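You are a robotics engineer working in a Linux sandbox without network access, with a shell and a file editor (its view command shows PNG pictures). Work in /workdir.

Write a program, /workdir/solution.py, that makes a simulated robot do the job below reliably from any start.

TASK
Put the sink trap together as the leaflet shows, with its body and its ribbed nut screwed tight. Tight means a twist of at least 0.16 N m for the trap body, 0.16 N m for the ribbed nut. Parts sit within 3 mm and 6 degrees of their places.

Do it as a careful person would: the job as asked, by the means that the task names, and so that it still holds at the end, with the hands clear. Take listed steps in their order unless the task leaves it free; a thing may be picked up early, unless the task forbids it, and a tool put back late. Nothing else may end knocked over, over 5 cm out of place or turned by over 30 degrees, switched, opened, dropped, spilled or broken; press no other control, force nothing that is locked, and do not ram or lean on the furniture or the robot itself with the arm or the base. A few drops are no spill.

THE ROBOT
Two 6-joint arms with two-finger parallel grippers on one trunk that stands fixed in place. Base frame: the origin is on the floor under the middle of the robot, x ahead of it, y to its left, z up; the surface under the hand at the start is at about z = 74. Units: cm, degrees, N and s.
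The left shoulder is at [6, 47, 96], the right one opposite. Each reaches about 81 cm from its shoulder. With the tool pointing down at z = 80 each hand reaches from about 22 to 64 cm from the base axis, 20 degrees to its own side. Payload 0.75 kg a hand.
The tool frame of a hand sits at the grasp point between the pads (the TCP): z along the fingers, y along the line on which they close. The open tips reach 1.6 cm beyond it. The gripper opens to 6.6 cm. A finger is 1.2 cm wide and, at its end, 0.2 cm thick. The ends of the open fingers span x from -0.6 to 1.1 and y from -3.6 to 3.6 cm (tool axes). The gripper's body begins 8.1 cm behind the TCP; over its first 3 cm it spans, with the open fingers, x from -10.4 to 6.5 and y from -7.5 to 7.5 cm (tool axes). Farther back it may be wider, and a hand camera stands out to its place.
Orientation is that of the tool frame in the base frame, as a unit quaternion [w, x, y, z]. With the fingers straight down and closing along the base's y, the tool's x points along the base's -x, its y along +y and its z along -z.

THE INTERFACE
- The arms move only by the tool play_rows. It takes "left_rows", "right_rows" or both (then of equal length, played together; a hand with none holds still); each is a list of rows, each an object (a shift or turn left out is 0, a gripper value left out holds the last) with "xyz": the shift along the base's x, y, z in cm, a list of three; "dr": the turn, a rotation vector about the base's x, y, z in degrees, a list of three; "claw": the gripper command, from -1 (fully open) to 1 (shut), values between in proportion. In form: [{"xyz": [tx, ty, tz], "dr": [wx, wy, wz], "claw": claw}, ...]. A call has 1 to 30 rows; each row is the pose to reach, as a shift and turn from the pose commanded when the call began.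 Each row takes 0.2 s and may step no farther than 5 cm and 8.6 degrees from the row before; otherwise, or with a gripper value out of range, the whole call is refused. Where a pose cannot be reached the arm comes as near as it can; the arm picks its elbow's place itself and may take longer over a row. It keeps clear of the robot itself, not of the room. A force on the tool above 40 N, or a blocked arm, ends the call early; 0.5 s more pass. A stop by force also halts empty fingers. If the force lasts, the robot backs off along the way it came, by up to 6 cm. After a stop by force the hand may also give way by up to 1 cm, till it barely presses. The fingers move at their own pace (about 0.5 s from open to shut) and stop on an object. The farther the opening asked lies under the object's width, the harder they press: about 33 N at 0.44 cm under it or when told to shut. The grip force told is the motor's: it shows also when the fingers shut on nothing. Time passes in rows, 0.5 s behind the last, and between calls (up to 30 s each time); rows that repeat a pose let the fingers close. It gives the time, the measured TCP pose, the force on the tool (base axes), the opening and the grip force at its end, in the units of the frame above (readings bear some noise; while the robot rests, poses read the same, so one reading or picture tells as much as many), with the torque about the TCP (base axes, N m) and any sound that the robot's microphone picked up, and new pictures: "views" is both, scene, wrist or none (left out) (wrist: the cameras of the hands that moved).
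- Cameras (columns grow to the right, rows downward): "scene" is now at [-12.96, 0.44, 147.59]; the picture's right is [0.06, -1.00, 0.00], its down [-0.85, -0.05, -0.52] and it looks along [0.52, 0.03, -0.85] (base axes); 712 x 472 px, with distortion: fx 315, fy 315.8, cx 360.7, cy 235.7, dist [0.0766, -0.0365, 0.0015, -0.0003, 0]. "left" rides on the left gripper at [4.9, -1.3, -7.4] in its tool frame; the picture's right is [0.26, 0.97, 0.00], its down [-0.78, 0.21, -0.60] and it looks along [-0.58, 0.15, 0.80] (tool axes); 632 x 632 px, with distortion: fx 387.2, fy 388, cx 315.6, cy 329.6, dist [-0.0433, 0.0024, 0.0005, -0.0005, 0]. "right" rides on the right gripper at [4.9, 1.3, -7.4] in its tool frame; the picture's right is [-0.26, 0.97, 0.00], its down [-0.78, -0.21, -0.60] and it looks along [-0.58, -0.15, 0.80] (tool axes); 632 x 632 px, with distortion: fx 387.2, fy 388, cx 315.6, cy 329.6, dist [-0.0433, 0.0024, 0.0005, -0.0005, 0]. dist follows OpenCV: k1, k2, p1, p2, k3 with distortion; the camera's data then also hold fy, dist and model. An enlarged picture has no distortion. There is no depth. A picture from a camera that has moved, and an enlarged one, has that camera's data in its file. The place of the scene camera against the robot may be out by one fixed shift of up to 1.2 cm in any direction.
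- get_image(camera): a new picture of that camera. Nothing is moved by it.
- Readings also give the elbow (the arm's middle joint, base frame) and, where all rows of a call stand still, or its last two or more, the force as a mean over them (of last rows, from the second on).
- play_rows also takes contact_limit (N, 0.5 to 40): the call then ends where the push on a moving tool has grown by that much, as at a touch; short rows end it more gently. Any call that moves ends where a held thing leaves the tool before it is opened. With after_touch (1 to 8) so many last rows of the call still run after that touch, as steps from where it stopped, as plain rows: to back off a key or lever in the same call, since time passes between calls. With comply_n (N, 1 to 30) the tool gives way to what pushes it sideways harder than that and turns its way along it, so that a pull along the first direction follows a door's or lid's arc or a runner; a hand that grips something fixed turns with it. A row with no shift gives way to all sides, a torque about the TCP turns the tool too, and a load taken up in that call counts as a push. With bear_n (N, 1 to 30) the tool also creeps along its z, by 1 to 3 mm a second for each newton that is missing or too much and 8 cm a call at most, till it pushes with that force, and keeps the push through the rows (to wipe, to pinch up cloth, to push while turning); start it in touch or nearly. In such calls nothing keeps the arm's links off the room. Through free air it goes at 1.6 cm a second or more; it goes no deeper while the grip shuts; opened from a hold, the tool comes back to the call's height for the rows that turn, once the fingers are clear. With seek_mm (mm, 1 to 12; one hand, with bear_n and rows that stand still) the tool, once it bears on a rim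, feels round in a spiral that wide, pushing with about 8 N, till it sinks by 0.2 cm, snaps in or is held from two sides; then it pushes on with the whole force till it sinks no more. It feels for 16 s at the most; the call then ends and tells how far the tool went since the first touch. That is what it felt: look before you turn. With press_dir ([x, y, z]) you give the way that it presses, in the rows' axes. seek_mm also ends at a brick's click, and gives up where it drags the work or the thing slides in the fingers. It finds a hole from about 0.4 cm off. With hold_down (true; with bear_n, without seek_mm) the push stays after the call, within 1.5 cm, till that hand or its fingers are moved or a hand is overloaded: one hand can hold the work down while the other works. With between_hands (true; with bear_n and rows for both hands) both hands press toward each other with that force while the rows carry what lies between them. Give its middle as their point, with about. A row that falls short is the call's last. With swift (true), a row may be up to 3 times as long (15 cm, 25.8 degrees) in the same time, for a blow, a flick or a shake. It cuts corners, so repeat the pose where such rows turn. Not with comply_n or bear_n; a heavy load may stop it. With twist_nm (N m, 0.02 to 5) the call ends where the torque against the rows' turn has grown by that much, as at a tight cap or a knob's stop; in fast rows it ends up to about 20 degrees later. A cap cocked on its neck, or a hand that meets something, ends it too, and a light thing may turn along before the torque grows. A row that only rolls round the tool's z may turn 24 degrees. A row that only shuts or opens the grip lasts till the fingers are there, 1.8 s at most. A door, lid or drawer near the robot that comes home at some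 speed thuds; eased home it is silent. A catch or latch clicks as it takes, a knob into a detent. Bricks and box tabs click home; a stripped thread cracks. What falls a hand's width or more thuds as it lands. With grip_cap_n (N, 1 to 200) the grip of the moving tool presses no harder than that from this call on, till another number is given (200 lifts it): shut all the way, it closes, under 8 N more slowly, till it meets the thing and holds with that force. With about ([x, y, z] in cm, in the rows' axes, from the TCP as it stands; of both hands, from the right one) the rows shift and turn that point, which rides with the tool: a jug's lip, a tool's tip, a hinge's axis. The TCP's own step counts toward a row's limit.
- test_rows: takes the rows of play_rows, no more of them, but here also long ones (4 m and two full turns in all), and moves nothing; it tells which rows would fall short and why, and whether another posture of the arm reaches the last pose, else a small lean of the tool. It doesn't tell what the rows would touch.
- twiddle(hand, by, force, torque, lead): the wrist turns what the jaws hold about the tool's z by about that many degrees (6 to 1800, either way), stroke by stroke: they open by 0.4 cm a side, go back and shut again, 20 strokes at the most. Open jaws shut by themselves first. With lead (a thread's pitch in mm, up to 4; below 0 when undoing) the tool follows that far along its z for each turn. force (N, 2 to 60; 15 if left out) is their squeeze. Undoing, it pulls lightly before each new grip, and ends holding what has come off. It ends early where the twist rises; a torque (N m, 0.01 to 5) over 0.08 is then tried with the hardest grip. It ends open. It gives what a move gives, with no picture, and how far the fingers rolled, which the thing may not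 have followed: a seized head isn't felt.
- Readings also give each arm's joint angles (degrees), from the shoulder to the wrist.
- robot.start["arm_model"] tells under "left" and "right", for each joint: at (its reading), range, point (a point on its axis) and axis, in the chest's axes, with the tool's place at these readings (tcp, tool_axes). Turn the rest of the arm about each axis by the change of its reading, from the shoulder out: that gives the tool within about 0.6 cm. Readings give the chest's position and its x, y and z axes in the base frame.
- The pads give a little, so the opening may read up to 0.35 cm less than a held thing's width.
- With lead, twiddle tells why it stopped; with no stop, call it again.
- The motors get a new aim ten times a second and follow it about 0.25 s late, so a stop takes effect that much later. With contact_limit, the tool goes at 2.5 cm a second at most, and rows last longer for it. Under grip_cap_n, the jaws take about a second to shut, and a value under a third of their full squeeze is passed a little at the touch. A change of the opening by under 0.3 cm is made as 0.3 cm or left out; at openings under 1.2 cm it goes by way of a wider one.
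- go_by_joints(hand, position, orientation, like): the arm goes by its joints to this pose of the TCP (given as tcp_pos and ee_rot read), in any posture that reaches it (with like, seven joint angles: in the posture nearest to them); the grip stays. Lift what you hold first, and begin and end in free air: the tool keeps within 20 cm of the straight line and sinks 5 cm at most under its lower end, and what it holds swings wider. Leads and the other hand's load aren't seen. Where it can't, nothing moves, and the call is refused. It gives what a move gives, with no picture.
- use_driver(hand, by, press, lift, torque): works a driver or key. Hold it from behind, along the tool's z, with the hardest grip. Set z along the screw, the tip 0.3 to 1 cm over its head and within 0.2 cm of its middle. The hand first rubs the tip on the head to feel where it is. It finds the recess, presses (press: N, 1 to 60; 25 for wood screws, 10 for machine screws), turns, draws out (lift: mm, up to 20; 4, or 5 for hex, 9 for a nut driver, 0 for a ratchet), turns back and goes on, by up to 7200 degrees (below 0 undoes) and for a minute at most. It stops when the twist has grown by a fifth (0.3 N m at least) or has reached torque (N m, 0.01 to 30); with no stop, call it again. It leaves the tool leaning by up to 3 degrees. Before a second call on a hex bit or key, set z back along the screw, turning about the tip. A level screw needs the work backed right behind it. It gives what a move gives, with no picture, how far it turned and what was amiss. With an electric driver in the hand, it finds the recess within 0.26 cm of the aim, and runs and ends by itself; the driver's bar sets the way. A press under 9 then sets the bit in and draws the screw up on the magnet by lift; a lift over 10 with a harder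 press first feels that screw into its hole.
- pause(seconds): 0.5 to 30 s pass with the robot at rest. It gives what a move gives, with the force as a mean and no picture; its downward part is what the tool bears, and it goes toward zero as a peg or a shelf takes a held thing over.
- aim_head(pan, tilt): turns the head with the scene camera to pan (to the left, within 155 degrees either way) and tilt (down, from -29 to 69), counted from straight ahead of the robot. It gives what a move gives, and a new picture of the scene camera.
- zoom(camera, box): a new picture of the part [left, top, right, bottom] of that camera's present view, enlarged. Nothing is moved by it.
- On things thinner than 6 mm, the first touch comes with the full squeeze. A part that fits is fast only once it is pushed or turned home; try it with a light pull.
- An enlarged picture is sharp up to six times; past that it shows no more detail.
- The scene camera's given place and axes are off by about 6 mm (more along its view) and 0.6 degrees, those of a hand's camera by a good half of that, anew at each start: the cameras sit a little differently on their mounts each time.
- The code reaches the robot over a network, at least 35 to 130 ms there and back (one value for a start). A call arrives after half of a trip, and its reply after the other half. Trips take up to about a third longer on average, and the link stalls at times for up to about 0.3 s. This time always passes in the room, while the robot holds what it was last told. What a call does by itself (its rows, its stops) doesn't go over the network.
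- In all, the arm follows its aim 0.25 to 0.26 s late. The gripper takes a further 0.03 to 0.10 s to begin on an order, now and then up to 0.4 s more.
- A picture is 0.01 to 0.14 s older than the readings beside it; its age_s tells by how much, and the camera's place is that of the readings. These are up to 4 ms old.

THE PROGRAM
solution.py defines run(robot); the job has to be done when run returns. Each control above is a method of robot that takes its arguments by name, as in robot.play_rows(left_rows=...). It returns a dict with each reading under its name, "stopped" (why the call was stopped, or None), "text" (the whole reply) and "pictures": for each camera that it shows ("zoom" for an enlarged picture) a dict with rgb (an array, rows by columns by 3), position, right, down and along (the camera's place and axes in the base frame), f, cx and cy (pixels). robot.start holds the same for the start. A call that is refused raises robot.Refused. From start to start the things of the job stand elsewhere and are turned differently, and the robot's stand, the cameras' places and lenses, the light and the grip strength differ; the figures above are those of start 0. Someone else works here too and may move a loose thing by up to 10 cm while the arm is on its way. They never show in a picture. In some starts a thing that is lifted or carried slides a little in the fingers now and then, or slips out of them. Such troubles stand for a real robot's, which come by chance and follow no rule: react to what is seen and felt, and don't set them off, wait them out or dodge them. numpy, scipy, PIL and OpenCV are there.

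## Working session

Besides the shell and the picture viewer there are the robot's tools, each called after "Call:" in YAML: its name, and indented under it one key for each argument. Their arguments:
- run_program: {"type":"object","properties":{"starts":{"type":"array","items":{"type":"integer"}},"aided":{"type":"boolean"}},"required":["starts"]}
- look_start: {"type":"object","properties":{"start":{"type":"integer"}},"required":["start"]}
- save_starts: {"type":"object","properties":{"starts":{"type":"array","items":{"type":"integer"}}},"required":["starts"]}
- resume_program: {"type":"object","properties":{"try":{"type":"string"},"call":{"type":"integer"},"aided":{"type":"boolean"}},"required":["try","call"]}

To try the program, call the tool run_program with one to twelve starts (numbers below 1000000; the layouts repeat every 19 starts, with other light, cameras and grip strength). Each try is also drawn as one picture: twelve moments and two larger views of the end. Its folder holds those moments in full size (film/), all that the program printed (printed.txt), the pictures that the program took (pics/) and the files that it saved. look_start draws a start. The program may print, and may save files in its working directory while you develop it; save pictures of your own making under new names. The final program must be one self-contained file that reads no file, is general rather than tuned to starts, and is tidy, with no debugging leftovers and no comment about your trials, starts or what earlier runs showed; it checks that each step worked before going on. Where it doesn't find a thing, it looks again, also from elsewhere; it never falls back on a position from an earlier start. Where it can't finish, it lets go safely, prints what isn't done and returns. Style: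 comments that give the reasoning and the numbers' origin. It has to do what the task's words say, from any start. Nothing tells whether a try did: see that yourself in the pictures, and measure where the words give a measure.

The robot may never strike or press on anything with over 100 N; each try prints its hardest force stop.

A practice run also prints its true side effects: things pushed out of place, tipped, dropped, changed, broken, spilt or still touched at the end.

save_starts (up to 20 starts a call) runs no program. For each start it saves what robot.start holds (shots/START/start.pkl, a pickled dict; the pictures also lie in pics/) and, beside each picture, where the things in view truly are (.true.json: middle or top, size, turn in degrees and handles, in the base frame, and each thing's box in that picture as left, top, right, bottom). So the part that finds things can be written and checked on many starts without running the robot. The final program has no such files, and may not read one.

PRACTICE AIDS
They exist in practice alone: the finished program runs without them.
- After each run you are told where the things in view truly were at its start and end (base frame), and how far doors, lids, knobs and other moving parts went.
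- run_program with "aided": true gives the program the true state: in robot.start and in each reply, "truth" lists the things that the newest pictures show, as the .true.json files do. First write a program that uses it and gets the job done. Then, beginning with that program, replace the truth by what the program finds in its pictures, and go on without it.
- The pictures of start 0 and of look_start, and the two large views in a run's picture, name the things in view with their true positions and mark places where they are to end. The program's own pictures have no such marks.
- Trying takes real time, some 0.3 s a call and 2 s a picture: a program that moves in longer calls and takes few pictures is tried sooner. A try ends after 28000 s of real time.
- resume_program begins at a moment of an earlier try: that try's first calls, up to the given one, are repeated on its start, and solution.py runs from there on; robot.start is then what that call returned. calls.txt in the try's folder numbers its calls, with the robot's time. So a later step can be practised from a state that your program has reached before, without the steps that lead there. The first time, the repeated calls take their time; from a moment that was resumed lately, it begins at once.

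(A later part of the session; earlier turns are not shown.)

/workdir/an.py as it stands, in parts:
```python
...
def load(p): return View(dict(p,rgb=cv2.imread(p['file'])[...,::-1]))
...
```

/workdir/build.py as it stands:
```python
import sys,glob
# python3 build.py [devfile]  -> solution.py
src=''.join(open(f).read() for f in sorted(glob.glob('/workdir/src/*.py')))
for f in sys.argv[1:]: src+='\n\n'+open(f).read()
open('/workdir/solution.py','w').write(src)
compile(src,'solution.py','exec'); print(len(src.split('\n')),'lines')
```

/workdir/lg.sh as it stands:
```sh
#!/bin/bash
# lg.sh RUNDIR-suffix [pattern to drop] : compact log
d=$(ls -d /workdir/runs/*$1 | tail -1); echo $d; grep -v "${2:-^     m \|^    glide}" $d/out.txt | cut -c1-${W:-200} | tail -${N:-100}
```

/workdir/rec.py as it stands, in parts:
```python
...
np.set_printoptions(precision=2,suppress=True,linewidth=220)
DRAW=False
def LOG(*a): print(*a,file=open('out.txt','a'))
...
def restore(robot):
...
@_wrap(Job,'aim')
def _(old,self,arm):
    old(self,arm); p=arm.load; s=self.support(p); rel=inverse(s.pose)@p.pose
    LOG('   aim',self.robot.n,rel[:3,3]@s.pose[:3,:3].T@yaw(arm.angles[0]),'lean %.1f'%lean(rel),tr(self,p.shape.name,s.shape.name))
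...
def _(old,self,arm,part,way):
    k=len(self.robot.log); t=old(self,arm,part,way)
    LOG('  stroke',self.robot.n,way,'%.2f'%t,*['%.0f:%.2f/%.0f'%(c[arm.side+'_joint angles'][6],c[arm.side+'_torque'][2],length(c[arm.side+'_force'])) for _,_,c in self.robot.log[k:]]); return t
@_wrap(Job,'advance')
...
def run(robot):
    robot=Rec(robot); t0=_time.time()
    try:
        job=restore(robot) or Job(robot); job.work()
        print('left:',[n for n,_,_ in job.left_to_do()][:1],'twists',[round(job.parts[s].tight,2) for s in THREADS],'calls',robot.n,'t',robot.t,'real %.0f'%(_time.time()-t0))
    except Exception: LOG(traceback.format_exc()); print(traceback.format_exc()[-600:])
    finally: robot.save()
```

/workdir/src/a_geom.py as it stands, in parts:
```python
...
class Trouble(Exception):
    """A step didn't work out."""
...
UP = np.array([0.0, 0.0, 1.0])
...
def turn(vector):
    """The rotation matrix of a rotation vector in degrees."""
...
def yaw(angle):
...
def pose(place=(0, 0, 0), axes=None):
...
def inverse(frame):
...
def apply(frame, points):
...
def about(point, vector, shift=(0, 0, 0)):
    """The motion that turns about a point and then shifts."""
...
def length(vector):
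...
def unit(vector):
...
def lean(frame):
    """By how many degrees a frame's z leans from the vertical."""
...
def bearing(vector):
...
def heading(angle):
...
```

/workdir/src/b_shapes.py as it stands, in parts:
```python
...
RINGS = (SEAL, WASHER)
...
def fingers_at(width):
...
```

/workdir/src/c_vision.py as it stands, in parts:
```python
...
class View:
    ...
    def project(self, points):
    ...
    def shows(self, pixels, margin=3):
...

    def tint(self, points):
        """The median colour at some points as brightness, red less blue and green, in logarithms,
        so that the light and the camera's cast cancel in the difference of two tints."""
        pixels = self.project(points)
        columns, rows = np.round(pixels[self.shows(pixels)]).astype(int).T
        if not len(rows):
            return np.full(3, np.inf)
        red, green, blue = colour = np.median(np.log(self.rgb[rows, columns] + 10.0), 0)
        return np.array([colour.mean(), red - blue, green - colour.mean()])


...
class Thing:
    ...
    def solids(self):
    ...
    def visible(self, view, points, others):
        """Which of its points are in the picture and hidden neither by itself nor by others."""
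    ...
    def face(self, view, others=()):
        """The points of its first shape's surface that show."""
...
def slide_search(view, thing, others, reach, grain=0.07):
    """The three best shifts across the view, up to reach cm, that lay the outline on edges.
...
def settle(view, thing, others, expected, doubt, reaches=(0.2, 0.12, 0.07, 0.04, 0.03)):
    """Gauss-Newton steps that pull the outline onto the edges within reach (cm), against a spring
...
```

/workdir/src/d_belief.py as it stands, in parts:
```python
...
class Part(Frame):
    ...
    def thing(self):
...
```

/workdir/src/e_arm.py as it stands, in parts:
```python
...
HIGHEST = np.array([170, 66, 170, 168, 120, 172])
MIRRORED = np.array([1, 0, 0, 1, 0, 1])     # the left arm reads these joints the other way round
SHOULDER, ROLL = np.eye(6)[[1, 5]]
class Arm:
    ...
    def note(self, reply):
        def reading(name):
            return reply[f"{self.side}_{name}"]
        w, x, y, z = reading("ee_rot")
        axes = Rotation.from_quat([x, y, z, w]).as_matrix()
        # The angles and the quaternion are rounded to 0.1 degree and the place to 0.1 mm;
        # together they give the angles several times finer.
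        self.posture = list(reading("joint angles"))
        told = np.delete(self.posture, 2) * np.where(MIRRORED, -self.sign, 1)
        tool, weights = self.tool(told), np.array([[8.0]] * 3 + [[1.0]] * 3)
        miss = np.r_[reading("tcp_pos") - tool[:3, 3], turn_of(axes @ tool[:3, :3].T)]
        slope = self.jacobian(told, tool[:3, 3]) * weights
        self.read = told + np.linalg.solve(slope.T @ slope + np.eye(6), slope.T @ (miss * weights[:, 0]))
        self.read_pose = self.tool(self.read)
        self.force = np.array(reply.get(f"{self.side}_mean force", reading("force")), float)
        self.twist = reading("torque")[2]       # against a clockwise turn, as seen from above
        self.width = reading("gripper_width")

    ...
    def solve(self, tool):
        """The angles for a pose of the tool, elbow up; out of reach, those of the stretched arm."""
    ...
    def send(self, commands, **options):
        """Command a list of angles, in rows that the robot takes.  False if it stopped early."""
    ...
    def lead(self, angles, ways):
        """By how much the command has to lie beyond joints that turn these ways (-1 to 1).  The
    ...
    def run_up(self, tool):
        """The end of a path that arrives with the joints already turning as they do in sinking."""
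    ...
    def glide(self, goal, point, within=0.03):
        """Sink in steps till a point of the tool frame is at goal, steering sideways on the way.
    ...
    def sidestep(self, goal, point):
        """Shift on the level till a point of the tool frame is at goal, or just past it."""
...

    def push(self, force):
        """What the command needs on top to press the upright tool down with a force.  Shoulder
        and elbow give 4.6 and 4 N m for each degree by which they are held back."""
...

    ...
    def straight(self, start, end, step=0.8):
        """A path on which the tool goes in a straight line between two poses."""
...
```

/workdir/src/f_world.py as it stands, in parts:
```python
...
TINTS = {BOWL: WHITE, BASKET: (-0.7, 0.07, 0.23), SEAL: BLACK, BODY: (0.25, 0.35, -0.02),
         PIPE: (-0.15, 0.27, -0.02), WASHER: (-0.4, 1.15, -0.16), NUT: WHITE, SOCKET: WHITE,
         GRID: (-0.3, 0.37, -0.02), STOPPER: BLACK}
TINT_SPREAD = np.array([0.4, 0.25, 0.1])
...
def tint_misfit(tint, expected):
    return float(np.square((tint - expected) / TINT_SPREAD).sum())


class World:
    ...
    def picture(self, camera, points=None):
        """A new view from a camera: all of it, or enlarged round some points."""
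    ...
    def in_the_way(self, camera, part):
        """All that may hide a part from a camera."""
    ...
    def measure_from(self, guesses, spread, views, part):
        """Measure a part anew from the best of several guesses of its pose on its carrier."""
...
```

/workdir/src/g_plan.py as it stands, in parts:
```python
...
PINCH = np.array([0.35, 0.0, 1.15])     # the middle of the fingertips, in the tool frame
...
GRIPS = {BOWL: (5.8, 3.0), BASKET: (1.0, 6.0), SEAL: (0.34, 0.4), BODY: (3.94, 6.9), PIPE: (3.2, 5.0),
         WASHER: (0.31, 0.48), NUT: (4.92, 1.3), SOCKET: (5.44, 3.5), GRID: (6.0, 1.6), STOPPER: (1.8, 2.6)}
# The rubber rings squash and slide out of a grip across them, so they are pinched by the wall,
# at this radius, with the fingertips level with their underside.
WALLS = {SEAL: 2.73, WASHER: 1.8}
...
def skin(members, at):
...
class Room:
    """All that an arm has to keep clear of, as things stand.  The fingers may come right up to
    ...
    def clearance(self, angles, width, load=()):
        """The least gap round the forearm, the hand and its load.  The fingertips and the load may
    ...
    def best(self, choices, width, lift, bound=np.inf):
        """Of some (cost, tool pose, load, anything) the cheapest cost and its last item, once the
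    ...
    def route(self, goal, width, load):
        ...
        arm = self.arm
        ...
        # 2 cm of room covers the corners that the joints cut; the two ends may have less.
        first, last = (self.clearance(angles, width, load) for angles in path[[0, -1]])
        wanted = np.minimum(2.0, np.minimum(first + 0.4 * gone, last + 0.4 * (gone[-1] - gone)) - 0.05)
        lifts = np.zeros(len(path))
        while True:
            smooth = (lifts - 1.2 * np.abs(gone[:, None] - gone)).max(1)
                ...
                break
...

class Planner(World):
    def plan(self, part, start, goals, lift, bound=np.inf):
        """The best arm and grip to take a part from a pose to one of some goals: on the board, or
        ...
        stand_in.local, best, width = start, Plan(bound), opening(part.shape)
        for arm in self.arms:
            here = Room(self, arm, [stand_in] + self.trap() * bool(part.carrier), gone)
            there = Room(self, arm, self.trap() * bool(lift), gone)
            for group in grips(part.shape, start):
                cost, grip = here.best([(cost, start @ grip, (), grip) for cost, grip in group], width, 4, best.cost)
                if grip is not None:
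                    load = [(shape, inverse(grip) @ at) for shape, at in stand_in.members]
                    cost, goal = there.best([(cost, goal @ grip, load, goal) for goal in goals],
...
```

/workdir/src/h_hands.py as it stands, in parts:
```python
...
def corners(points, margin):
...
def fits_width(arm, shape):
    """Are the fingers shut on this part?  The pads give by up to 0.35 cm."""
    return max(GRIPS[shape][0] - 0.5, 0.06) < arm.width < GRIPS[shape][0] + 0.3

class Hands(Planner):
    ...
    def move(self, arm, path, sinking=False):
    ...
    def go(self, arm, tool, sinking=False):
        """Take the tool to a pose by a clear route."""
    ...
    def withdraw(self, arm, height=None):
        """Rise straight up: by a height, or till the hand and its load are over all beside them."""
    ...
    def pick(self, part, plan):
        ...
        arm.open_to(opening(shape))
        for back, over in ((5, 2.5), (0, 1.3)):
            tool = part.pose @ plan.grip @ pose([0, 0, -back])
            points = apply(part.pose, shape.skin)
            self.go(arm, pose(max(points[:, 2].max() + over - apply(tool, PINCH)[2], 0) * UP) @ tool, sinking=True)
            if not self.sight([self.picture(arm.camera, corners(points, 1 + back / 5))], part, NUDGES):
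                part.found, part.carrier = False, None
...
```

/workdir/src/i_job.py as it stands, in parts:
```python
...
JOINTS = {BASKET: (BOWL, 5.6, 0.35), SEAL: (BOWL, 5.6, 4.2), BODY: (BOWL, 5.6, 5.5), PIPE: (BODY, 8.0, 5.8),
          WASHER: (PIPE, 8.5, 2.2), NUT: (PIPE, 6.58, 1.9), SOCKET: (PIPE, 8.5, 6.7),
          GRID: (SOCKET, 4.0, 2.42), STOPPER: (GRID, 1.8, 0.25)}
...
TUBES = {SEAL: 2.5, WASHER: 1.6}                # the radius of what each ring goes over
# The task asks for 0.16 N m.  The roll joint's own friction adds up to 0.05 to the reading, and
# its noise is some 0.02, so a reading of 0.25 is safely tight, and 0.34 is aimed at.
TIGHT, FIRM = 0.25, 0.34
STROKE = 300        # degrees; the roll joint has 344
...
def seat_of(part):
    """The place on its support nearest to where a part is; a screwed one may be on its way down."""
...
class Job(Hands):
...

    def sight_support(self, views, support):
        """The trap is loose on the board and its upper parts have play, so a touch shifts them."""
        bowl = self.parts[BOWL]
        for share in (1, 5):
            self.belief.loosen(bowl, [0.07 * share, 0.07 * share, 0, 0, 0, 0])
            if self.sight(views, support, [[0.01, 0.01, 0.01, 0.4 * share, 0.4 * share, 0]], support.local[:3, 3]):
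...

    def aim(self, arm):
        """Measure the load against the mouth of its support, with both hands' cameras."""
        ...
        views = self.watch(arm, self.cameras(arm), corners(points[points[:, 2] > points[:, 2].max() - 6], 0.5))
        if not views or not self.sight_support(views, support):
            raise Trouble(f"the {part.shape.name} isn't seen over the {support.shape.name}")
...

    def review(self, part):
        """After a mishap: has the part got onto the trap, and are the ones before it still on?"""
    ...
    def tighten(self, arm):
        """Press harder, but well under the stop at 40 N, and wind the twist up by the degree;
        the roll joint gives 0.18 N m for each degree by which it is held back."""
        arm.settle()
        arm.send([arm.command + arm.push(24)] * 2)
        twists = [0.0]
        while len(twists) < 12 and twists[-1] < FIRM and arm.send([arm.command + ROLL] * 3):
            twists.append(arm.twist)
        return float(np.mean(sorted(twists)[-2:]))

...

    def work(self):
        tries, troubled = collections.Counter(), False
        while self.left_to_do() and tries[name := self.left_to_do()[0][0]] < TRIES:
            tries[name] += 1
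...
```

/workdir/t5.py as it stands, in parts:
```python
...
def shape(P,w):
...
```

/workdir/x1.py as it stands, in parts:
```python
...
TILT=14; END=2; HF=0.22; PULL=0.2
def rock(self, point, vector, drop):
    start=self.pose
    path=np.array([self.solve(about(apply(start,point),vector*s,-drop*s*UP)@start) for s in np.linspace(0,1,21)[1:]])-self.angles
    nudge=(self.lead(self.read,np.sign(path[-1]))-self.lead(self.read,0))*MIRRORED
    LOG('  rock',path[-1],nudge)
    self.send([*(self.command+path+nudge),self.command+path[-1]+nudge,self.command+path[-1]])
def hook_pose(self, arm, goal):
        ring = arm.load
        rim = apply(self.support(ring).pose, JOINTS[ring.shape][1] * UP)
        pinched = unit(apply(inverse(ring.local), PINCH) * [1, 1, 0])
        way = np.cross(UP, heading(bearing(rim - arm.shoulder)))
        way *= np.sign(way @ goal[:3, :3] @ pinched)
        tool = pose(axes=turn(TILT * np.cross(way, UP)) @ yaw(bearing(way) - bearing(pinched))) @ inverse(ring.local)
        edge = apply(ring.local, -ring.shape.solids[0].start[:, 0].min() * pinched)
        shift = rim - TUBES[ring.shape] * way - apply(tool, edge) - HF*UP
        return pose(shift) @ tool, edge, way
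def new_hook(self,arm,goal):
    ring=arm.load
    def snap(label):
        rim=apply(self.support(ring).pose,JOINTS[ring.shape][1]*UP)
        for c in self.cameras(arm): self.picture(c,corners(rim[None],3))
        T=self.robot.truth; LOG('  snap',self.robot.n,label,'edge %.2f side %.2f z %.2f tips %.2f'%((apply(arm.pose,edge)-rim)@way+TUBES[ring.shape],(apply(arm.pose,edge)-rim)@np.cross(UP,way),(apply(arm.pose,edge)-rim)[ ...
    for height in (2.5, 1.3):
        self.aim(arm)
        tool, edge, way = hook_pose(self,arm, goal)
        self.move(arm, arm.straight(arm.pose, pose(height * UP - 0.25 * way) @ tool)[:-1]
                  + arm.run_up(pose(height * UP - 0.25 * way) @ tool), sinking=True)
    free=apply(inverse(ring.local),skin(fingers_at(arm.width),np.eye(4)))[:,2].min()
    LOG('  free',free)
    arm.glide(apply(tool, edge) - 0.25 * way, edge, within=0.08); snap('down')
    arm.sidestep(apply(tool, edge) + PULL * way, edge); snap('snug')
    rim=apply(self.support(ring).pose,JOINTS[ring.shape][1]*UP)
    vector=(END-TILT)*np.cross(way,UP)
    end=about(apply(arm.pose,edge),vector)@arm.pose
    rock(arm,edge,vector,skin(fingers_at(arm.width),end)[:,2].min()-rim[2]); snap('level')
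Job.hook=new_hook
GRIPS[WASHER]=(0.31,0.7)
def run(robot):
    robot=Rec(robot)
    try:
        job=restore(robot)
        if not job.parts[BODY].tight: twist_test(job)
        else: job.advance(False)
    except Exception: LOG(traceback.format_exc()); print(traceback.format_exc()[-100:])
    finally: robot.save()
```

```bash
cd /workdir; W=170 ./lg.sh 043_start21 | grep -v inspect; ./lg.sh 044_start20 | head -16
```

```text
/workdir/runs/043_start21
before seat (-56.0, -82.0, 26.0, [31.2, -4.8, 77.6]) 29.79124673054781
== near seat  t 506.4 n 283 (call 86)
 step 36.1 lag 0.33 twist -0.01 [ 0.2 -0.8 22. ] (-63.0, -82.0, 19.0, [31.2, -4.9, 77.6])
 step 41.7 lag 0.72 twist 0.02 [ 1.4  2.2 23.6] (-68.0, -82.0, 14.0, [31.2, -4.9, 77.6])
 step 47.8 lag 0.64 twist -0.01 [ 2.   2.1 23. ] (-74.0, -83.0, 9.0, [31.2, -4.9, 77.6])
 step 54.0 lag 0.50 twist 0.02 [ 0.4  0.2 23.8] (-80.0, -83.0, 3.0, [31.2, -4.9, 77.6])
 step 59.7 lag 0.72 twist 0.01 [-1.6 -4.9 21.4] (-86.0, -83.0, -3.0, [31.2, -4.9, 77.6])
 step 65.6 lag 0.84 twist 0.08 [-1.2 -4.4 21. ] (-92.0, -83.0, -9.0, [31.2, -4.9, 77.6])
 step 71.3 lag 1.12 twist 0.25 [-0.2 -2.8 21.3] (-98.0, -84.0, -14.0, [31.2, -4.9, 77.6])
 step 77.5 lag 1.00 twist 0.18 [-1.6 -3.6 18.7] (-99.0, -85.0, -14.0, [31.2, -4.9, 77.6])
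 step 82.9 lag 1.53 twist 0.24 [ 0.5 -2.1 20.1] (-104.0, -90.0, -14.0, [31.1, -4.9, 77.6])
 step 88.8 lag 1.71 twist 0.30 [-1.6 -3.6 20.9] (-109.0, -95.0, -14.0, [31.1, -4.9, 77.6])
 step 94.9 lag 1.51 twist 0.31 [ 1.2 -1.1 22.6] (-115.0, -101.0, -14.0, [31.0, -4.9, 77.6])
 step 101.1 lag 1.41 twist 0.25 [ 1.5  1.7 23.9] (-121.0, -106.0, -15.0, [31.0, -4.9, 77.6])
 step 107.1 lag 1.39 twist 0.30 [ 3.3  5.4 25.5] (-127.0, -112.0, -15.0, [30.9, -4.8, 77.6])
 step 112.6 lag 1.81 twist 0.32 [ 1.9  2.5 24.6] (-132.0, -117.0, -15.0, [30.9, -4.8, 77.6])
press 18 (-133.0, -118.0, -15.0, [30.9, -4.8, 77.6])
  rate 2 limit 0.15 stopped turned 0.3 twist -0.01 [ 4.8  7.8 25.8] [ 0.5  0.6 -1.9] stopped in row 3 (right hand): the torque grew by the amount asked; the commanded pos
  rate 2 limit 0.2 stopped turned 1.3 twist -0.01 [ 6.6 10.9 16.7] [ 0.8  0.3 -1.7] stopped in row 3 (right hand): the torque grew by the amount asked; the commanded pose
  rate 2 limit 0.25 stopped turned 3.9 twist -0.02 [ 6.2  9.6 18.9] [ 1.2  0.6 -1.9] stopped in row 4 (right hand): the torque grew by the amount asked; the commanded pos
  rate 2 limit 0.3 ran turned 12.4 twist 0.28 [ 4.2  7.  15.4] [ 0.6  1.8 14.3] None
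  rate 7 limit 0.25 ran turned 34.9 twist 0.34 [ 0.6  1.8 14.3] [ 2.8  6.3 16.8] None
  rate 7 limit 0.3 ran turned 35.1 twist 0.27 [ 2.8  6.3 16.8] [ 0.7  2.6 13.2] None
  rate 7 limit 0.35 ran turned 35.2 twist 0.24 [ 0.7  2.6 13.2] [ 1.4  3.  13.5] None
  rate 7 limit 0.4 ran turned 35.0 twist 0.21 [ 1.4  3.  13.5] [-3.7 -5.9 11.1] None
  rate 7 limit 0.5 ran turned 35.0 twist 0.25 [-3.7 -5.9 11.1] [-1.2 -2.2 12. ] None
(35.0, 51.0, -16.0, [30.3, -5.2, 77.6])
press 28 (35.0, 51.0, -16.0, [30.3, -5.2, 77.6])
  rate 2 limit 0.15 stopped turned 6.9 twist -0.04 [ 5.9 11.6 30.1] [-0.8 -0.6 -3. ] stopped in row 6 (right hand): the torque grew by the amount asked; the commanded pos
  rate 2 limit 0.2 stopped turned 2.0 twist 0.03 [ 7.7 12.1 27. ] [ 1.4  1.3 -1.1] stopped in row 3 (right hand): the torque grew by the amount asked; the commanded pose 
  rate 2 limit 0.25 stopped turned 3.4 twist -0.00 [ 8.2 14.  25.4] [ 1.2  1.3 -1.6] stopped in row 4 (right hand): the torque grew by the amount asked; the commanded pos
  rate 2 limit 0.3 stopped turned 6.5 twist 0.01 [ 7.9 12.1 24.5] [ 0.9  0.2 -1.9] stopped in row 5 (right hand): the torque grew by the amount asked; the commanded pose 
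  rate 7 limit 0.25 stopped turned 3.3 twist -0.01 [ 8.6 12.4 27.7] [ 1.2  1.3 -1.9] stopped in row 3 (right hand): the torque grew by the amount asked; the commanded pos
  rate 7 limit 0.3 stopped turned 12.3 twist -0.02 [ 7.6 13.5 24.6] [ 0.6  0.2 -2.3] stopped in row 3 (right hand): the torque grew by the amount asked; the commanded pos
  rate 7 limit 0.35 stopped turned 13.9 twist -0.02 [ 7.2 11.9 26.3] [ 1.2  1.  -2.7] stopped in row 3 (right hand): the torque grew by the amount asked; the commanded po
  rate 7 limit 0.4 stopped turned 22.8 twist -0.01 [ 7.  14.1 26.6] [ 0.6  0.  -2.3] stopped in row 5 (right hand): the torque grew by the amount asked; the commanded pos
  rate 7 limit 0.5 ran turned 32.5 twist 0.52 [ 7.7 12.9 23.9] [ 0.9 -0.1 24.9] None
(-61.0, -43.0, -18.0, [30.0, -7.1, 77.6])
/workdir/runs/044_start20
== fit the washer  t 593.5 n 362 (call 1)
  pick washer right cost 0.5 slant 10 q [ 53.  26. 114.  -2.  30.   1.] -> [51. 34. 59. -1. 77.  3.] [39.48 -3.1  94.36] wash[29.5, -13.5] t0 z75.6
  held 381 0.27 lean 2.4 wash[29.5, -13.5] t2 z77.4
   aim 385 [-0.1   0.12  9.99] lean 3.6 wash[39.6, -3.1] t4 z95.0 pipe[39.8, -3.2] t0 z85.2
   aim 388 [-0.02  0.13 10.98] lean 14.3 wash[39.7, -3.1] t15 z95.4 pipe[39.8, -3.2] t0 z85.2
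  free 0.38741005430261155
  snap 395 down edge -0.24 side -0.04 z -0.30 tips 0.82 wash[39.5, -3.0] t15 z93.1 pipe[39.8, -3.2] t0 z85.2
  snap 399 snug edge 0.24 side -0.03 z -0.38 tips 0.75 wash[39.9, -3.3] t15 z93.0 pipe[39.9, -3.2] t2 z85.2
  rock [-5.1  -0.32  0.69 13.43 -1.92 -6.5 ] [-0.18 -0.    0.    0.18 -0.   -0.2 ]
  snap 402 level edge 0.34 side 0.18 z -0.50 tips 0.02 wash[40.2, -3.3] t3 z93.1 pipe[40.0, -3.2] t3 z85.2
  inspect 406 washer True True [0.03 0.02 2.22] lean 0.1 wash[39.8, -3.1] t0 z87.4 pipe[39.8, -3.1] t0 z85.2
```

```bash
cd /workdir
python3 - <<'E'
import re
def sub(f,a,b):
    s=open(f).read(); assert s.count(a)==1,(f,a,s.count(a)); open(f,'w').write(s.replace(a,b))
import glob
F={f[4]:f for f in glob.glob('src/*.py')}
sub(F['e'],'''        self.twist = reading("torque")[2]       # against a clockwise turn, as seen from above
''','''        self.twist = -axes[:, 2] @ reading("torque")        # what the roll joint alone bears
''')
sub(F['e'],'''    def push(self, force):''','''    def rock(self, point, vector, drop):
        """Turn slowly about a point of the tool frame while that sinks a little.  The command is
        only added to, since coming to it anew would put the tool up to 3 mm off in height."""
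        start = self.pose
        path = np.array([self.solve(about(apply(start, point), share * vector, -share * drop * UP) @ start)
                         for share in np.linspace(0.05, 1, 20)]) - self.angles
        nudge = (self.lead(self.read, np.sign(path[-1])) - self.lead(self.read, 0)) * MIRRORED
        self.send([*(self.command + path + nudge), self.command + path[-1] + nudge, self.command + path[-1]])

    def push(self, force):''')
sub(F['g'],'WASHER: (0.31, 0.48)','WASHER: (0.31, 0.66)')
sub(F['g'],'''# at this radius, with the fingertips level with their underside.''','''# at this radius, and as high up as will hold them.''')
sub(F['g'],'''        first, last = (self.clearance(angles, width, load) for angles in path[[0, -1]])
''','''        first, last = (self.clearance(angles, width, load) for angles in path[[0, -1]])
        if last < 0:
            return None
''')
sub(F['g'],'''                cost, grip = here.best([(cost, start @ grip, (), grip) for cost, grip in group], width, 4, best.cost)
''','''                cost, grip = here.best([(cost, start @ grip, (), grip) for cost, grip in group
                                        if apply(start @ grip, PINCH)[2] > floor], width, 4, best.cost)
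''')
sub(F['g'],'''        for arm in self.arms:
            here = Room(''','''        # A ring that hangs on a tube is taken above the rim, or the tube would be pinched with it.
        floor = apply(part.carrier.pose, part.carrier.shape.height * UP)[2] + 0.4 if (
            part.carrier and part.shape in RINGS) else 0
        for arm in self.arms:
            here = Room(''')
sub(F['h'],'''    return max(GRIPS[shape][0] - 0.5, 0.06) < arm.width < GRIPS[shape][0] + 0.3''','''    return max(GRIPS[shape][0] - 0.5, 0.06) < arm.width < GRIPS[shape][0] + (0.12 if shape in RINGS else 0.3)''')
sub(F['h'],'''        for back, over in ((5, 2.5), (0, 1.3)):
            tool = part.pose @ plan.grip @ pose([0, 0, -back])
            points = apply(part.pose, shape.skin)
            self.go(arm, pose(max(points[:, 2].max() + over - apply(tool, PINCH)[2], 0) * UP) @ tool, sinking=True)
''','''        for back, over, spare in ((5, 2.5, 1.2), (0, 1.3, 0.2)):
            tool = part.pose @ plan.grip @ pose([0, 0, -back])
            points, room = apply(part.pose, shape.skin), Room(self, arm)
            least = max(points[:, 2].max() + over - apply(tool, PINCH)[2], 0)
            hovers = [pose((least + more) * UP) @ tool for more in range(12)]
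            self.go(arm, next((at for at in hovers if room.clearance(arm.solve(at), arm.width) > spare), hovers[0]),
                    sinking=True)
''')
s=open(F['i']).read()
a=s.index('    def hook_pose'); b=s.index('    def review')
s=s[:a]+'''    def hook_pose(self, arm, goal):
        """The tool's pose in which a ring is tilted by 8 mm across, its far side 2 mm down behind
        the tube.  Also that side's inner edge in the tool frame, the way from it to the fingers
        (which is across the arm), and the tilt as a rotation vector."""
        ring, tube = arm.load, TUBES[arm.load.shape]
        rim = apply(self.support(ring).pose, JOINTS[ring.shape][1] * UP)
        pinched = unit(apply(inverse(ring.local), PINCH) * [1, 1, 0])
        way = np.cross(UP, heading(bearing(rim - arm.shoulder)))
        way *= np.sign(way @ goal[:3, :3] @ pinched)
        tilt = np.degrees(0.4 / tube) * np.cross(way, UP)
        tool = pose(axes=turn(tilt) @ yaw(bearing(way) - bearing(pinched))) @ inverse(ring.local)
        edge = apply(ring.local, -ring.shape.solids[0].start[:, 0].min() * pinched)
        return pose(rim - tube * way - 0.2 * UP - apply(tool, edge)) @ tool, edge, way, tilt

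    def hook(self, arm, goal):
        """A ring has 0.4 mm of play, and a finger inside it.  Its far side is hooked behind the tube
        and drawn snug, which centres it.  Let go so, it would jam; so it is first rocked level, with
        the fingertips down on the rim.  Only if it is then seen round the tube is it let go."""
        ring, support, entry = arm.load, self.support(arm.load), JOINTS[arm.load.shape][1]
        for _ in range(4):
            for height in (2.5, 1.3):
                self.aim(arm)
                tool, edge, way, tilt = self.hook_pose(arm, goal)
                hover = pose(height * UP - 0.25 * way) @ tool
                self.move(arm, arm.straight(arm.pose, hover)[:-1] + arm.run_up(hover), sinking=True)
            arm.glide(apply(tool, edge) - 0.25 * way, edge, within=0.08)
            arm.sidestep(apply(tool, edge) + 0.17 * way, edge)
            # Enough of the 8 mm of tilt is kept for the far side to stay 3.5 mm down.
            tips = skin(fingers_at(arm.width), np.eye(4))
            free = apply(inverse(ring.local), tips)[:, 2].min()
            vector = (np.clip(0.35 - free, 0.05, 0.4) / 0.8 - 1) * tilt
            level = about(apply(arm.pose, edge), vector) @ arm.pose
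            arm.rock(edge, vector, apply(level, tips)[:, 2].min() - apply(support.pose, entry * UP)[2])
            self.aim(arm, shares=(5,))
            place = apply(inverse(support.pose), ring.pose[:3, 3])
            if length(place[:2]) < 0.2 and place[2] < entry - 0.03:
                return
            self.withdraw(arm, 2.5)
        raise Trouble(f"the {ring.shape.name} doesn't go over the {support.shape.name}")

    def tinted(self, views, ring):
        """A ring's outline is much like that of what it lies against, so its colour has to tell:
        the share of its outer wall that looks more like the ring than like its support."""
        support, shares = self.support(ring), [0.0]
        expected = np.subtract(TINTS[ring.shape], TINTS[support.shape])
        wall = apply(ring.pose, [ring.shape.radius * heading(angle) + ring.shape.middle for angle in range(0, 360, 10)])
        for view in views:
            shown = wall[ring.thing().visible(view, wall, self.in_the_way(view.camera, ring))]
            behind = support.thing().face(view, self.in_the_way(view.camera, support))
            if len(shown) > 3 and len(behind) > 3:
                tints = view.tints(shown) - view.tint(behind)
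                shares.append(np.mean(tint_misfit(tints, expected) < tint_misfit(tints, 0)))
        return max(shares)

    def perches(self, views, part):
        """The likeliest poses of a part that has stuck on its way in, or hangs on the rim."""
        (_, entry, rest), seat, middle = JOINTS[part.shape], seat_of(part)[:3, :3], part.shape.middle
        guesses = [pose(height * UP, seat) for height in np.arange(rest + 0.5, entry + 0.7, 0.5)]
        for (tilt, aside), angle, sunk in itertools.product(((12, 0), (24, 0), (45, 0.6)), range(0, 360, 30), (0, 0.55)):
            guesses.append(about(middle + entry * UP, tilt * heading(angle), aside * heading(angle - 90) - sunk * UP)
                           @ pose(entry * UP, seat))

        def merit(guess):
            part.local = guess
            slides = [slide_search(view, part.thing(), self.in_the_way(view.camera, part), 0.25) for view in views]
            return np.mean([found[0][0] if found else 0 for found in slides]) + (
                self.tinted(views, part) if part.shape in RINGS else 0)
        return sorted(guesses, key=merit)[-8:]

    def inspect(self, part, cameras):
        """See whether a part is in its place on the trap, somewhere else on it, or not there."""
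        support, (_, entry, rest) = self.support(part), JOINTS[part.shape]
        if part.carrier is not support:
            part.local, part.carrier = pose(rest * UP), support
        part.local, part.found = seat_of(part), True
        region = np.r_[skin(part.members, part.pose), skin(part.members, support.pose @ pose(entry * UP)),
                       apply(support.pose, support.shape.skin)]
        views = [self.picture(camera, corners(region, 0.8)) for camera in cameras]
        self.sight_support(views, support)

        def seen(guesses, spread):
            return (self.measure_from(guesses, spread, views, part)
                    and (part.shape not in RINGS or self.tinted(views, part) > 0.5))
        part.found = (seen([part.local], [0.06, 0.06, 0.15, 1.5, 1.5, 6])
                      or seen(self.perches(views, part), [0.25, 0.25, 0.3, 5, 5, 10]))
        # The task allows 3 mm and 6 degrees; the rest is left for the measurement.
        miss = inverse(seat_of(part)) @ part.local
        part.fitted = part.found and length(miss[:3, 3]) < 0.25 and lean(miss) < 4.5
        if not part.found:
            part.carrier = None

'''+s[b:]
open(F['i'],'w').write(s)
sub(F['i'],'''    def sight_support(self, views, support):''','''    def sight_support(self, views, support, shares=(1, 5)):''')
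sub(F['i'],'''        for share in (1, 5):
''','''        for share in shares:
''')
sub(F['i'],'''    def aim(self, arm):''','''    def aim(self, arm, shares=(1, 5)):''')
sub(F['i'],'''not self.sight_support(views, support):''','''not self.sight_support(views, support, shares):''')
sub(F['i'],'''        """Press harder, but well under the stop at 40 N, and wind the twist up by the degree;
        the roll joint gives 0.18 N m for each degree by which it is held back."""
        arm.settle()
        arm.send([arm.command + arm.push(24)] * 2)
        twists = [0.0]
        while len(twists) < 12 and twists[-1] < FIRM and arm.send([arm.command + ROLL] * 3):
            twists.append(arm.twist)
        return float(np.mean(sorted(twists)[-2:]))''','''        """Press harder, but well under the stop at 40 N, and tug in steps of 6 degrees; the foot
        creeps away from smaller ones.  Returns the mean of the two highest twists read."""
        arm.settle()
        arm.send([arm.command + arm.push(24)] * 2)
        twists = [0.0, 0.0]
        while (len(twists) < 8 and np.mean(twists[-2:]) < FIRM and arm.read[5] < HIGHEST[5] - 6
               and arm.send([arm.command + 6 * ROLL])):
            twists = sorted(twists + [arm.twist])
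        return float(np.mean(twists[-2:]))''')
sub(F['i'],'''so a reading of 0.25 is safely tight, and 0.34 is aimed at.
TIGHT, FIRM = 0.25, 0.34''','''so a reading of 0.25 is safely tight, and 0.32 is aimed at.
TIGHT, FIRM = 0.25, 0.32''')
sub(F['c'],'''    def tint(self, points):
        """The median colour at some points as brightness, red less blue and green, in logarithms,
        so that the light and the camera's cast cancel in the difference of two tints."""
        pixels = self.project(points)
        columns, rows = np.round(pixels[self.shows(pixels)]).astype(int).T
        if not len(rows):
            return np.full(3, np.inf)
        red, green, blue = colour = np.median(np.log(self.rgb[rows, columns] + 10.0), 0)
        return np.array([colour.mean(), red - blue, green - colour.mean()])
''','''    def tints(self, points):
        """The colours at some points as brightness, red less blue and green, in logarithms, so
        that the light and the camera's cast cancel in the difference of two tints."""
        pixels = self.project(points)
        columns, rows = np.round(pixels[self.shows(pixels)]).astype(int).T
        red, green, blue = colour = np.log(self.rgb[rows, columns] + 10.0).T
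        return np.c_[colour.mean(0), red - blue, green - colour.mean(0)]

    def tint(self, points):
        tints = self.tints(points)
        return np.median(tints, 0) if len(tints) else np.full(3, np.inf)
''')
sub(F['f'],'''    return float(np.square((tint - expected) / TINT_SPREAD).sum())''','''    return np.square((tint - expected) / TINT_SPREAD).sum(-1)''')
s=open('rec.py').read()
s=s.replace('''def _(old,self,arm):
    old(self,arm); p=arm.load''','''def _(old,self,arm,**k):
    old(self,arm,**k); p=arm.load''')
s=s.replace("c[arm.side+'_torque'][2],length","-Rotation.from_quat(np.roll(c[arm.side+'_ee_rot'],-1)).as_matrix()[:,2]@c[arm.side+'_torque'],length")
s=s.replace("job=restore(robot) or Job(robot); job.work()","job=restore(robot) or Job(robot); job.work(*[True]*(TROUBLED and bool(robot.start.get('time_s'))))").replace("DRAW=False","DRAW=False; TROUBLED=False")
open('rec.py','w').write(s)
sub(F['i'],'''    def work(self):
        tries, troubled = collections.Counter(), False
''','''    def work(self, troubled=False):
        tries = collections.Counter()
''')
E
echo "TROUBLED=True" > x2.py; python3 build.py rec.py x2.py; OMP_NUM_THREADS=1 timeout 550 python3 t11.py | tail -5
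```

```text
2116 lines
start43 19s [ 0.5 -2. ] bow 36/13 bas 22/6 sea 38/4 bod 30/16 pip 28/14 was 20/0 nut 36/9 soc 35/6 gri 32/7 sto 31/12
start44 19s [-0.5 -1.5] bow 41/9 bas 28/7 sea 42/0 bod 41/28 pip 27/12 was 22/0 nut 32/11 soc 37/11 gri 31/5 sto 30/2
start45 18s [0.5 2. ] bow 41/7 bas 27/11 sea 40/0 bod 22/21 pip 28/10 was 21/0 nut 36/11 soc 37/12 gri 26/13 sto 30/10
start46 18s [ 1.  -0.5] bow 41/15 bas 28/15 sea 42/9 bod 39/24 pip 32/14 was 19/0 nut 34/11 soc 40/10 gri 32/10 sto 31/14
start47 18s [-1.  -0.5] bow 43/15 bas 23/7 sea 42/0 bod 28/16 pip 25/4 was 23/0 nut 40/5 soc 41/10 gri 26/1 sto 29/9
```

Call:
resume_program:
  try: "040_start20"
  call: 406
  aided: true

```text
start 20: the program ran to its end; ended at 1609 s after 511 calls; force stops 0; side effects: none; picture: runs/045_start20/film.png
truly, at the start (base frame, cm): dirt basket middle [45.5, 9.1, 78.2], turned 125.0 degrees; trap seal middle [29.5, 16.5, 75.8], turned -90.0 degrees; inlet pipe middle [51.0, 40.2, 79.0], turned 58.0 degrees; pipe washer middle [29.5, -13.5, 75.9], turned -90.0 degrees; waste socket middle [52.3, -27.9, 76.8], turned -42.0 degrees; waste grid middle [30.1, 0.6, 75.7], turned -37.0 degrees; waste stopper middle [30.3, -20.6, 76.4], turned 95.0 degrees; trap body middle [49.1, 17.2, 77.4], turned 6.0 degrees; ribbed nut middle [28.4, -29.5, 75.9], turned 14.0 degrees; trap bowl middle [42.0, 1.5, 77.6], turned -90.0 degrees; prep board middle [38.0, 1.5, 74.8], turned -90.0 degrees; leaflet middle [68.3, 0.1, 87.3], turned -98.0 degrees
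truly, at the end (base frame, cm): trap seal middle [39.3, -3.3, 79.2], turned -134.0 degrees; inlet pipe middle [39.3, -3.3, 89.4], turned -23.0 degrees; pipe washer middle [39.3, -3.4, 87.7], turned -157.0 degrees; waste socket middle [39.2, -3.3, 93.9], turned 6.0 degrees; waste grid middle [39.2, -3.3, 95.2], turned -4.0 degrees; waste stopper middle [39.3, -3.2, 96.2], turned -112.0 degrees; trap body middle [40.6, -2.8, 83.4], turned 22.0 degrees; ribbed nut middle [39.3, -3.4, 87.3], turned 152.0 degrees
To fit the washer: the fingers didn't get the washer.
To fit the washer: the fingers didn't get the washer.
To fit the washer: the fingers didn't get the washer.
To fit the washer: the fingers didn't get the washer.
To fit the washer: the fingers didn't get the washer.
To fit the washer: the fingers didn't get the washer.
left: [] twists [0.26, 0.36] calls 917 t 1608.5 real 926
```

```bash
cd /workdir; W=230 ./lg.sh 045_start20
```

```text
/workdir/runs/045_start20
== fit the washer (again)  t 666.9 n 407 (call 1)
  inspect 418 washer True False [0.01 0.01 7.97] lean 22.7 wash[39.7, -3.0] t23 z92.1 pipe[39.8, -3.2] t0 z85.2
  inspect 420 pipe True True [0.02 0.03 5.85] lean 0.5 pipe[39.8, -3.2] t0 z85.2 body[41.0, -2.3] t0 z79.4
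  pick washer left cost 1.8 slant 20 q [-53.  26.  84. -11.  29.  33.] -> [-55.  38.  53.   3.  69.  -9.] [39.56 -3.12 94.38] wash[39.7, -3.0] t23 z92.1
  TROUBLE 434 the fingers didn't get the washer
== fit the washer (again)  t 727.4 n 439 (call 33)
  inspect 449 washer True False [0.01 0.02 7.97] lean 23.6 wash[39.7, -3.0] t24 z92.1 pipe[39.7, -3.1] t0 z85.2
  inspect 451 pipe True True [0.02 0.04 5.84] lean 0.4 pipe[39.7, -3.1] t0 z85.2 body[40.9, -2.3] t0 z79.4
  pick washer left cost 2.0 slant 20 q [-62.  27.  82.  27.  33. -57.] -> [-58.  38.  53.   0.  68.  -0.] [39.45 -3.08 94.38] wash[39.7, -3.0] t24 z92.1
  TROUBLE 464 the fingers didn't get the washer
== fit the washer (again)  t 789.9 n 469 (call 63)
  inspect 480 washer True False [0.02 0.02 7.98] lean 23.6 wash[39.6, -2.9] t24 z92.1 pipe[39.7, -3.0] t0 z85.2
  inspect 482 pipe True True [0.03 0.03 5.84] lean 0.4 pipe[39.7, -3.0] t0 z85.2 body[40.8, -2.1] t0 z79.4
  pick washer left cost 1.8 slant 20 q [-52.  26.  85. -14.  28.  37.] -> [-55.  38.  54.   0.  68.  -1.] [39.47 -2.9  94.38] wash[39.6, -2.9] t24 z92.1
  TROUBLE 496 the fingers didn't get the washer
== fit the washer (again)  t 849.9 n 501 (call 95)
  inspect 511 washer True False [0.02 0.04 7.99] lean 24.2 wash[39.6, -2.8] t24 z92.1 pipe[39.7, -3.0] t0 z85.2
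  inspect 513 pipe True True [-0.01  0.03  5.84] lean 0.3 pipe[39.7, -3.0] t0 z85.2 body[40.8, -2.1] t0 z79.4
  pick washer left cost 2.0 slant 20 q [-62.  26.  84.  25.  30. -53.] -> [-57.  38.  55.  -2.  68.   7.] [39.4  -2.9  94.38] wash[39.6, -2.8] t24 z92.1
  TROUBLE 527 the fingers didn't get the washer
== fit the washer (again)  t 909.2 n 532 (call 126)
  inspect 542 washer True False [0.03 0.04 8.06] lean 23.9 wash[39.6, -2.9] t24 z92.1 pipe[39.7, -3.0] t0 z85.2
  inspect 544 pipe True True [ 0.01 -0.01  5.79] lean 0.6 pipe[39.7, -3.0] t0 z85.2 body[40.8, -2.1] t0 z79.4
  pick washer left cost 1.7 slant 20 q [-54.  25.  86.  -8.  26.  28.] -> [-54.  38.  54.  -0.  68.   0.] [39.47 -2.96 94.34] wash[39.6, -2.9] t24 z92.1
  TROUBLE 557 the fingers didn't get the washer
== fit the washer (again)  t 967.1 n 562 (call 156)
  inspect 572 washer True False [0.02 0.03 7.98] lean 24.7 wash[39.5, -2.8] t25 z92.0 pipe[39.7, -3.0] t0 z85.2
  inspect 574 pipe True True [0.02 0.04 5.83] lean 0.4 pipe[39.7, -3.0] t0 z85.2 body[40.8, -2.1] t0 z79.4
  pick washer left cost 2.0 slant 20 q [-52.  25.  86. -20.  27.  45.] -> [-55.  38.  55.   2.  68.  -6.] [39.38 -2.91 94.38] wash[39.5, -2.8] t25 z92.0
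  TROUBLE 587 the fingers didn't get the washer
== fit the washer (again)  t 1029.4 n 592 (call 186)
  inspect 602 washer True False [0.02 0.04 7.99] lean 24.1 wash[39.5, -2.7] t24 z92.1 pipe[39.6, -2.9] t0 z85.2
  inspect 604 pipe True True [0.03 0.03 5.83] lean 0.3 pipe[39.6, -2.9] t0 z85.2 body[40.8, -2.1] t0 z79.4
  pick washer left cost 1.9 slant 20 q [-60.  25.  86.  18.  28. -43.] -> [-57.  37.  55.  -2.  68.   6.] [39.31 -2.79 94.38] wash[39.5, -2.7] t24 z92.1
  held 619 0.2 lean 23.9 wash[39.3, -2.7] t24 z94.1
   aim 623 [-0.07  0.01 10.31] lean 0.7 wash[39.5, -2.8] t1 z95.5 pipe[39.6, -2.9] t0 z85.2
   aim 626 [-0.01  0.24 11.21] lean 13.7 wash[39.7, -2.7] t14 z95.8 pipe[39.6, -2.9] t0 z85.2
   aim 637 [ 0.02 -0.24  8.1 ] lean 3.0 wash[39.4, -3.1] t1 z93.3 pipe[39.4, -3.0] t2 z85.2
  inspect 641 washer True True [0.02 0.05 2.12] lean 1.0 wash[39.7, -2.8] t0 z87.4 pipe[39.6, -2.9] t0 z85.2
== fit the nut  t 1119.1 n 642 (call 236)
  pick nut right cost 0.8 slant 25 q [ 47.  26. 120. -15.  56. 160.] -> [53. 28. 86. -1. 41.  3.] [39.31 -2.85 87.06] nut[28.4, -29.5] t0 z74.8
  held 663 4.9 lean 0.7 nut[28.6, -29.4] t0 z76.8
   aim 668 [ 0.04  0.23 10.19] lean 0.4 nut[39.4, -2.7] t1 z95.3 pipe[39.6, -2.9] t0 z85.2
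   aim 675 [ 0.13 -0.01  6.79] lean 0.4 nut[39.6, -2.8] t2 z91.9 pipe[39.6, -2.9] t0 z85.2
  inspect 689 nut True True [ 0.01 -0.04  1.9 ] lean 0.8 nut[39.4, -3.0] t0 z87.1 pipe[39.5, -3.0] t0 z85.2
== screw the nut tight  t 1201.5 n 690 (call 284)
  inspect 703 nut True True [-0.04 -0.04  1.91] lean 1.2 nut[39.4, -3.0] t0 z87.1 pipe[39.5, -3.0] t0 z85.2
  stroke 718 1 0.00 -150:-0.05/10 -150:-0.04/18 -90:0.09/30 -30:0.05/24 30:0.08/27 90:0.02/20 150:0.06/20 150:-0.03/7 150:0.02/6
  inspect 721 nut True True [-0.03 -0.05  1.69] lean 0.5 nut[39.4, -3.0] t0 z86.9 pipe[39.5, -3.0] t0 z85.2
  stroke 738 1 0.00 -150:-0.01/9 -150:-0.01/25 -90:0.03/23 -30:0.07/23 30:0.07/21 90:0.03/25 149:0.06/28 150:-0.02/7 150:-0.01/8
  inspect 741 nut True True [-0.05 -0.02  1.45] lean 0.4 nut[39.4, -3.1] t0 z86.6 pipe[39.4, -3.2] t0 z85.2
  stroke 758 1 0.00 -150:0.04/8 -150:0.02/30 -90:0.04/20 -31:0.03/20 30:0.07/21 90:0.05/27 149:0.09/26 150:0.02/4 150:0.03/11
  inspect 761 nut True True [-0.05 -0.02  1.2 ] lean 0.5 nut[39.3, -3.2] t0 z86.4 pipe[39.3, -3.3] t0 z85.2
  stroke 781 1 0.36 -150:0.00/7 -150:-0.01/21 -90:0.07/32 -30:0.06/20 29:0.21/31 29:-0.01/4 29:-0.08/29 33:0.31/20 39:0.30/24 45:0.42/25 45:-0.11/3 45:-0.04/4
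  inspect 784 nut True True [-0.09 -0.03  1.04] lean 0.2 nut[39.3, -3.4] t0 z86.2 pipe[39.3, -3.4] t0 z85.2
== fit the socket  t 1398.1 n 788 (call 382)
  pick socket right cost 0.6 slant 25 q [ 25.  30. 105. -15.  21.  26.] -> [ 52.  22.  81.   4.  52. -10.] [38.97 -3.33 91.9 ] sock[52.3, -27.9] t0 z74.8
  held 808 5.41 lean 0.1 sock[52.3, -28.1] t0 z76.5
   aim 812 [-0.04  0.31 10.2 ] lean 0.6 sock[39.0, -3.2] t0 z95.3 pipe[39.3, -3.4] t0 z85.2
   aim 819 [ 0.03 -0.01  8.76] lean 1.0 sock[39.4, -3.4] t0 z94.0 pipe[39.3, -3.4] t0 z85.2
  inspect 830 socket True True [-0.05 -0.03  6.66] lean 0.4 sock[39.2, -3.3] t0 z91.9 pipe[39.3, -3.3] t0 z85.2
== fit the grid  t 1462.1 n 831 (call 425)
  pick grid left cost 0.9 slant 25 q [-59.  37.  98. -25.  25.  45.] -> [-58.  34.  61.   3.  61.  -6.] [38.99 -3.32 94.33] grid[30.1, 0.6] t0 z74.8
  held 850 5.85 lean 0.8 grid[30.1, 0.7] t0 z76.6
   aim 854 [0.06 0.3  5.92] lean 0.6 grid[39.5, -3.2] t1 z97.7 sock[39.2, -3.3] t0 z91.9
   aim 859 [-0.03  0.03  4.24] lean 0.4 grid[39.2, -3.3] t0 z96.1 sock[39.2, -3.3] t0 z91.9
  inspect 870 grid True True [-0.01  0.06  2.43] lean 0.3 grid[39.2, -3.3] t0 z94.3 sock[39.2, -3.3] t0 z91.9
== fit the stopper  t 1524.7 n 871 (call 465)
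  pick stopper right cost 0.5 slant 25 q [ 54.  34. 101. -12.  69. 159.] -> [53. 22. 78.  1. 55. -2.] [38.98 -3.3  94.59] stop[30.3, -20.6] t0 z74.8
  held 892 1.67 lean 0.2 stop[30.3, -20.6] t0 z76.7
   aim 897 [0.03 0.04 3.65] lean 0.4 stop[39.2, -3.2] t0 z98.0 grid[39.2, -3.3] t0 z94.3
   aim 903 [-0.03 -0.    2.04] lean 0.2 stop[39.2, -3.3] t0 z96.3 grid[39.2, -3.3] t0 z94.3
  inspect 915 stopper True True [ 0.04 -0.02  0.29] lean 0.4 stop[39.3, -3.2] t0 z94.6 grid[39.2, -3.3] t0 z94.3
```

```bash
cd /workdir; python3 - <<'E'
import pickle
L=pickle.load(open('runs/045_start20/log.pkl','rb'))
for i,(n,kw,c) in enumerate(L[:240]):
    if n=='play_rows' and 'claw' in kw.get('left_rows',[{}])[0]: print(i+406,kw['left_rows'][0],c['left_gripper_width'],c['left_grasp_force'])
E
grep -A12 "pick washer" runs/045_start20/out.txt | grep "glide\| m " | cut -c1-200 | head -12; grep -B8 "aim 637" runs/045_start20/out.txt | cut -c1-200
```

```text
424 {'claw': 0.603030303030303} 1.36 0.1
434 {'claw': 1.0} 0.51 33.5
436 {'claw': 0.23939393939393938} 2.52 0.2
455 {'claw': 0.603030303030303} 1.29 0.1
464 {'claw': 1.0} 0.51 33.3
466 {'claw': 0.23939393939393938} 2.52 0.0
486 {'claw': 0.603030303030303} 1.33 0.0
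496 {'claw': 1.0} 0.51 33.2
498 {'claw': 0.23939393939393938} 2.52 0.0
517 {'claw': 0.603030303030303} 1.29 0.0
527 {'claw': 1.0} 0.51 32.9
529 {'claw': 0.23939393939393938} 2.52 0.1
548 {'claw': 0.603030303030303} 1.33 0.0
557 {'claw': 1.0} 0.48 33.0
559 {'claw': 0.24848484848484842} 2.48 0.1
578 {'claw': 0.603030303030303} 1.29 0.0
587 {'claw': 1.0} 0.48 32.9
589 {'claw': 0.24848484848484842} 2.48 0.1
608 {'claw': 0.603030303030303} 1.29 0.0
617 {'claw': 1.0} 0.2 33.4
638 {'claw': 0.603030303030303} 1.29 0.1
     m 426 left washer + 0.94/21 [-0.   -0.01 -0.  ] rot 1.6 lean 23.4 [39.49 -3.09 93.17]
     m 428 left washer + 0.94/19 [-0.01  0.02 -0.  ] rot 0.3 lean 23.3 [39.48 -3.07 93.17]
    glide 433 True -3,-4,-157(|5) 5,-5,-95(-7|4) -3,-5,-61(-3|4) -4,-4,-43(4|4) -3,-5,-14(0|4) 2,-2,5(-5|4)
     m 444 scene bowl + 0.83/21 [-0.12  0.06 -0.  ] rot 0.0 lean 0.2 [39.46 -3.11 74.74]
     m 444 scene nut + 0.79/50 [-0.  0. -0.] rot 0.0 lean 0.2 [ 28.08 -29.62  74.81]
     m 444 scene socket + 0.69/66 [ 0. -0. -0.] rot 0.0 lean 0.1 [ 52.12 -27.91  74.85]
     m 444 scene grid + 0.74/52 [-0. -0. -0.] rot 0.1 lean 0.1 [29.71  0.6  74.78]
     m 444 scene stopper + 0.81/35 [-0. -0.  0.] rot 0.0 lean 0.0 [ 29.99 -20.72  74.78]
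     m 449 left pipe + 0.57/15 [ 0.01 -0.01 -0.  ] rot 0.1 lean 0.2 [39.48 -3.09 85.14]
     m 449 right pipe + 0.72/15 [-0.    0.15 -0.01] rot 0.5 lean 0.4 [39.5  -2.97 85.13]
     m 457 left washer + 0.93/20 [ 0.01 -0.03 -0.  ] rot 1.7 lean 24.3 [39.39 -3.05 93.17]
     m 459 left washer + 0.93/18 [ 0.    0.01 -0.  ] rot 0.3 lean 24.5 [39.39 -3.04 93.17]
     m 626 left pipe + 0.79/21 [ 0.01 -0.01  0.  ] rot 0.3 lean 0.3 [39.34 -2.75 85.18]
     m 626 right pipe + 0.86/24 [0.02 0.02 0.  ] rot 0.2 lean 0.5 [39.35 -2.75 85.18]
   aim 626 [-0.01  0.24 11.21] lean 13.7 wash[39.7, -2.7] t14 z95.8 pipe[39.6, -2.9] t0 z85.2
    glide 632 True -1,-4,-115(|-0) 2,-3,-83(-136|4) 4,-5,-53(-133|2) -7,-5,-52(-109|4) 1,-4,-15(-120|3) 0,-5,1(-121|4)
     m 637 left washer + 0.95/11 [ 0.01 -0.02 -0.01] rot 0.1 lean 1.2 [39.2  -2.89 93.33]
     m 637 right washer + 0.87/11 [-0.02 -0.02 -0.04] rot 0.3 lean 1.1 [39.19 -2.91 93.29]
     m 637 left pipe + 0.88/15 [-0.11 -0.1   0.  ] rot 2.4 lean 1.9 [39.37 -2.75 85.18]
     m 637 right pipe + 0.84/12 [0.01 0.01 0.  ] rot 0.2 lean 1.9 [39.39 -2.75 85.18]
   aim 637 [ 0.02 -0.24  8.1 ] lean 3.0 wash[39.4, -3.1] t1 z93.3 pipe[39.4, -3.0] t2 z85.2
```

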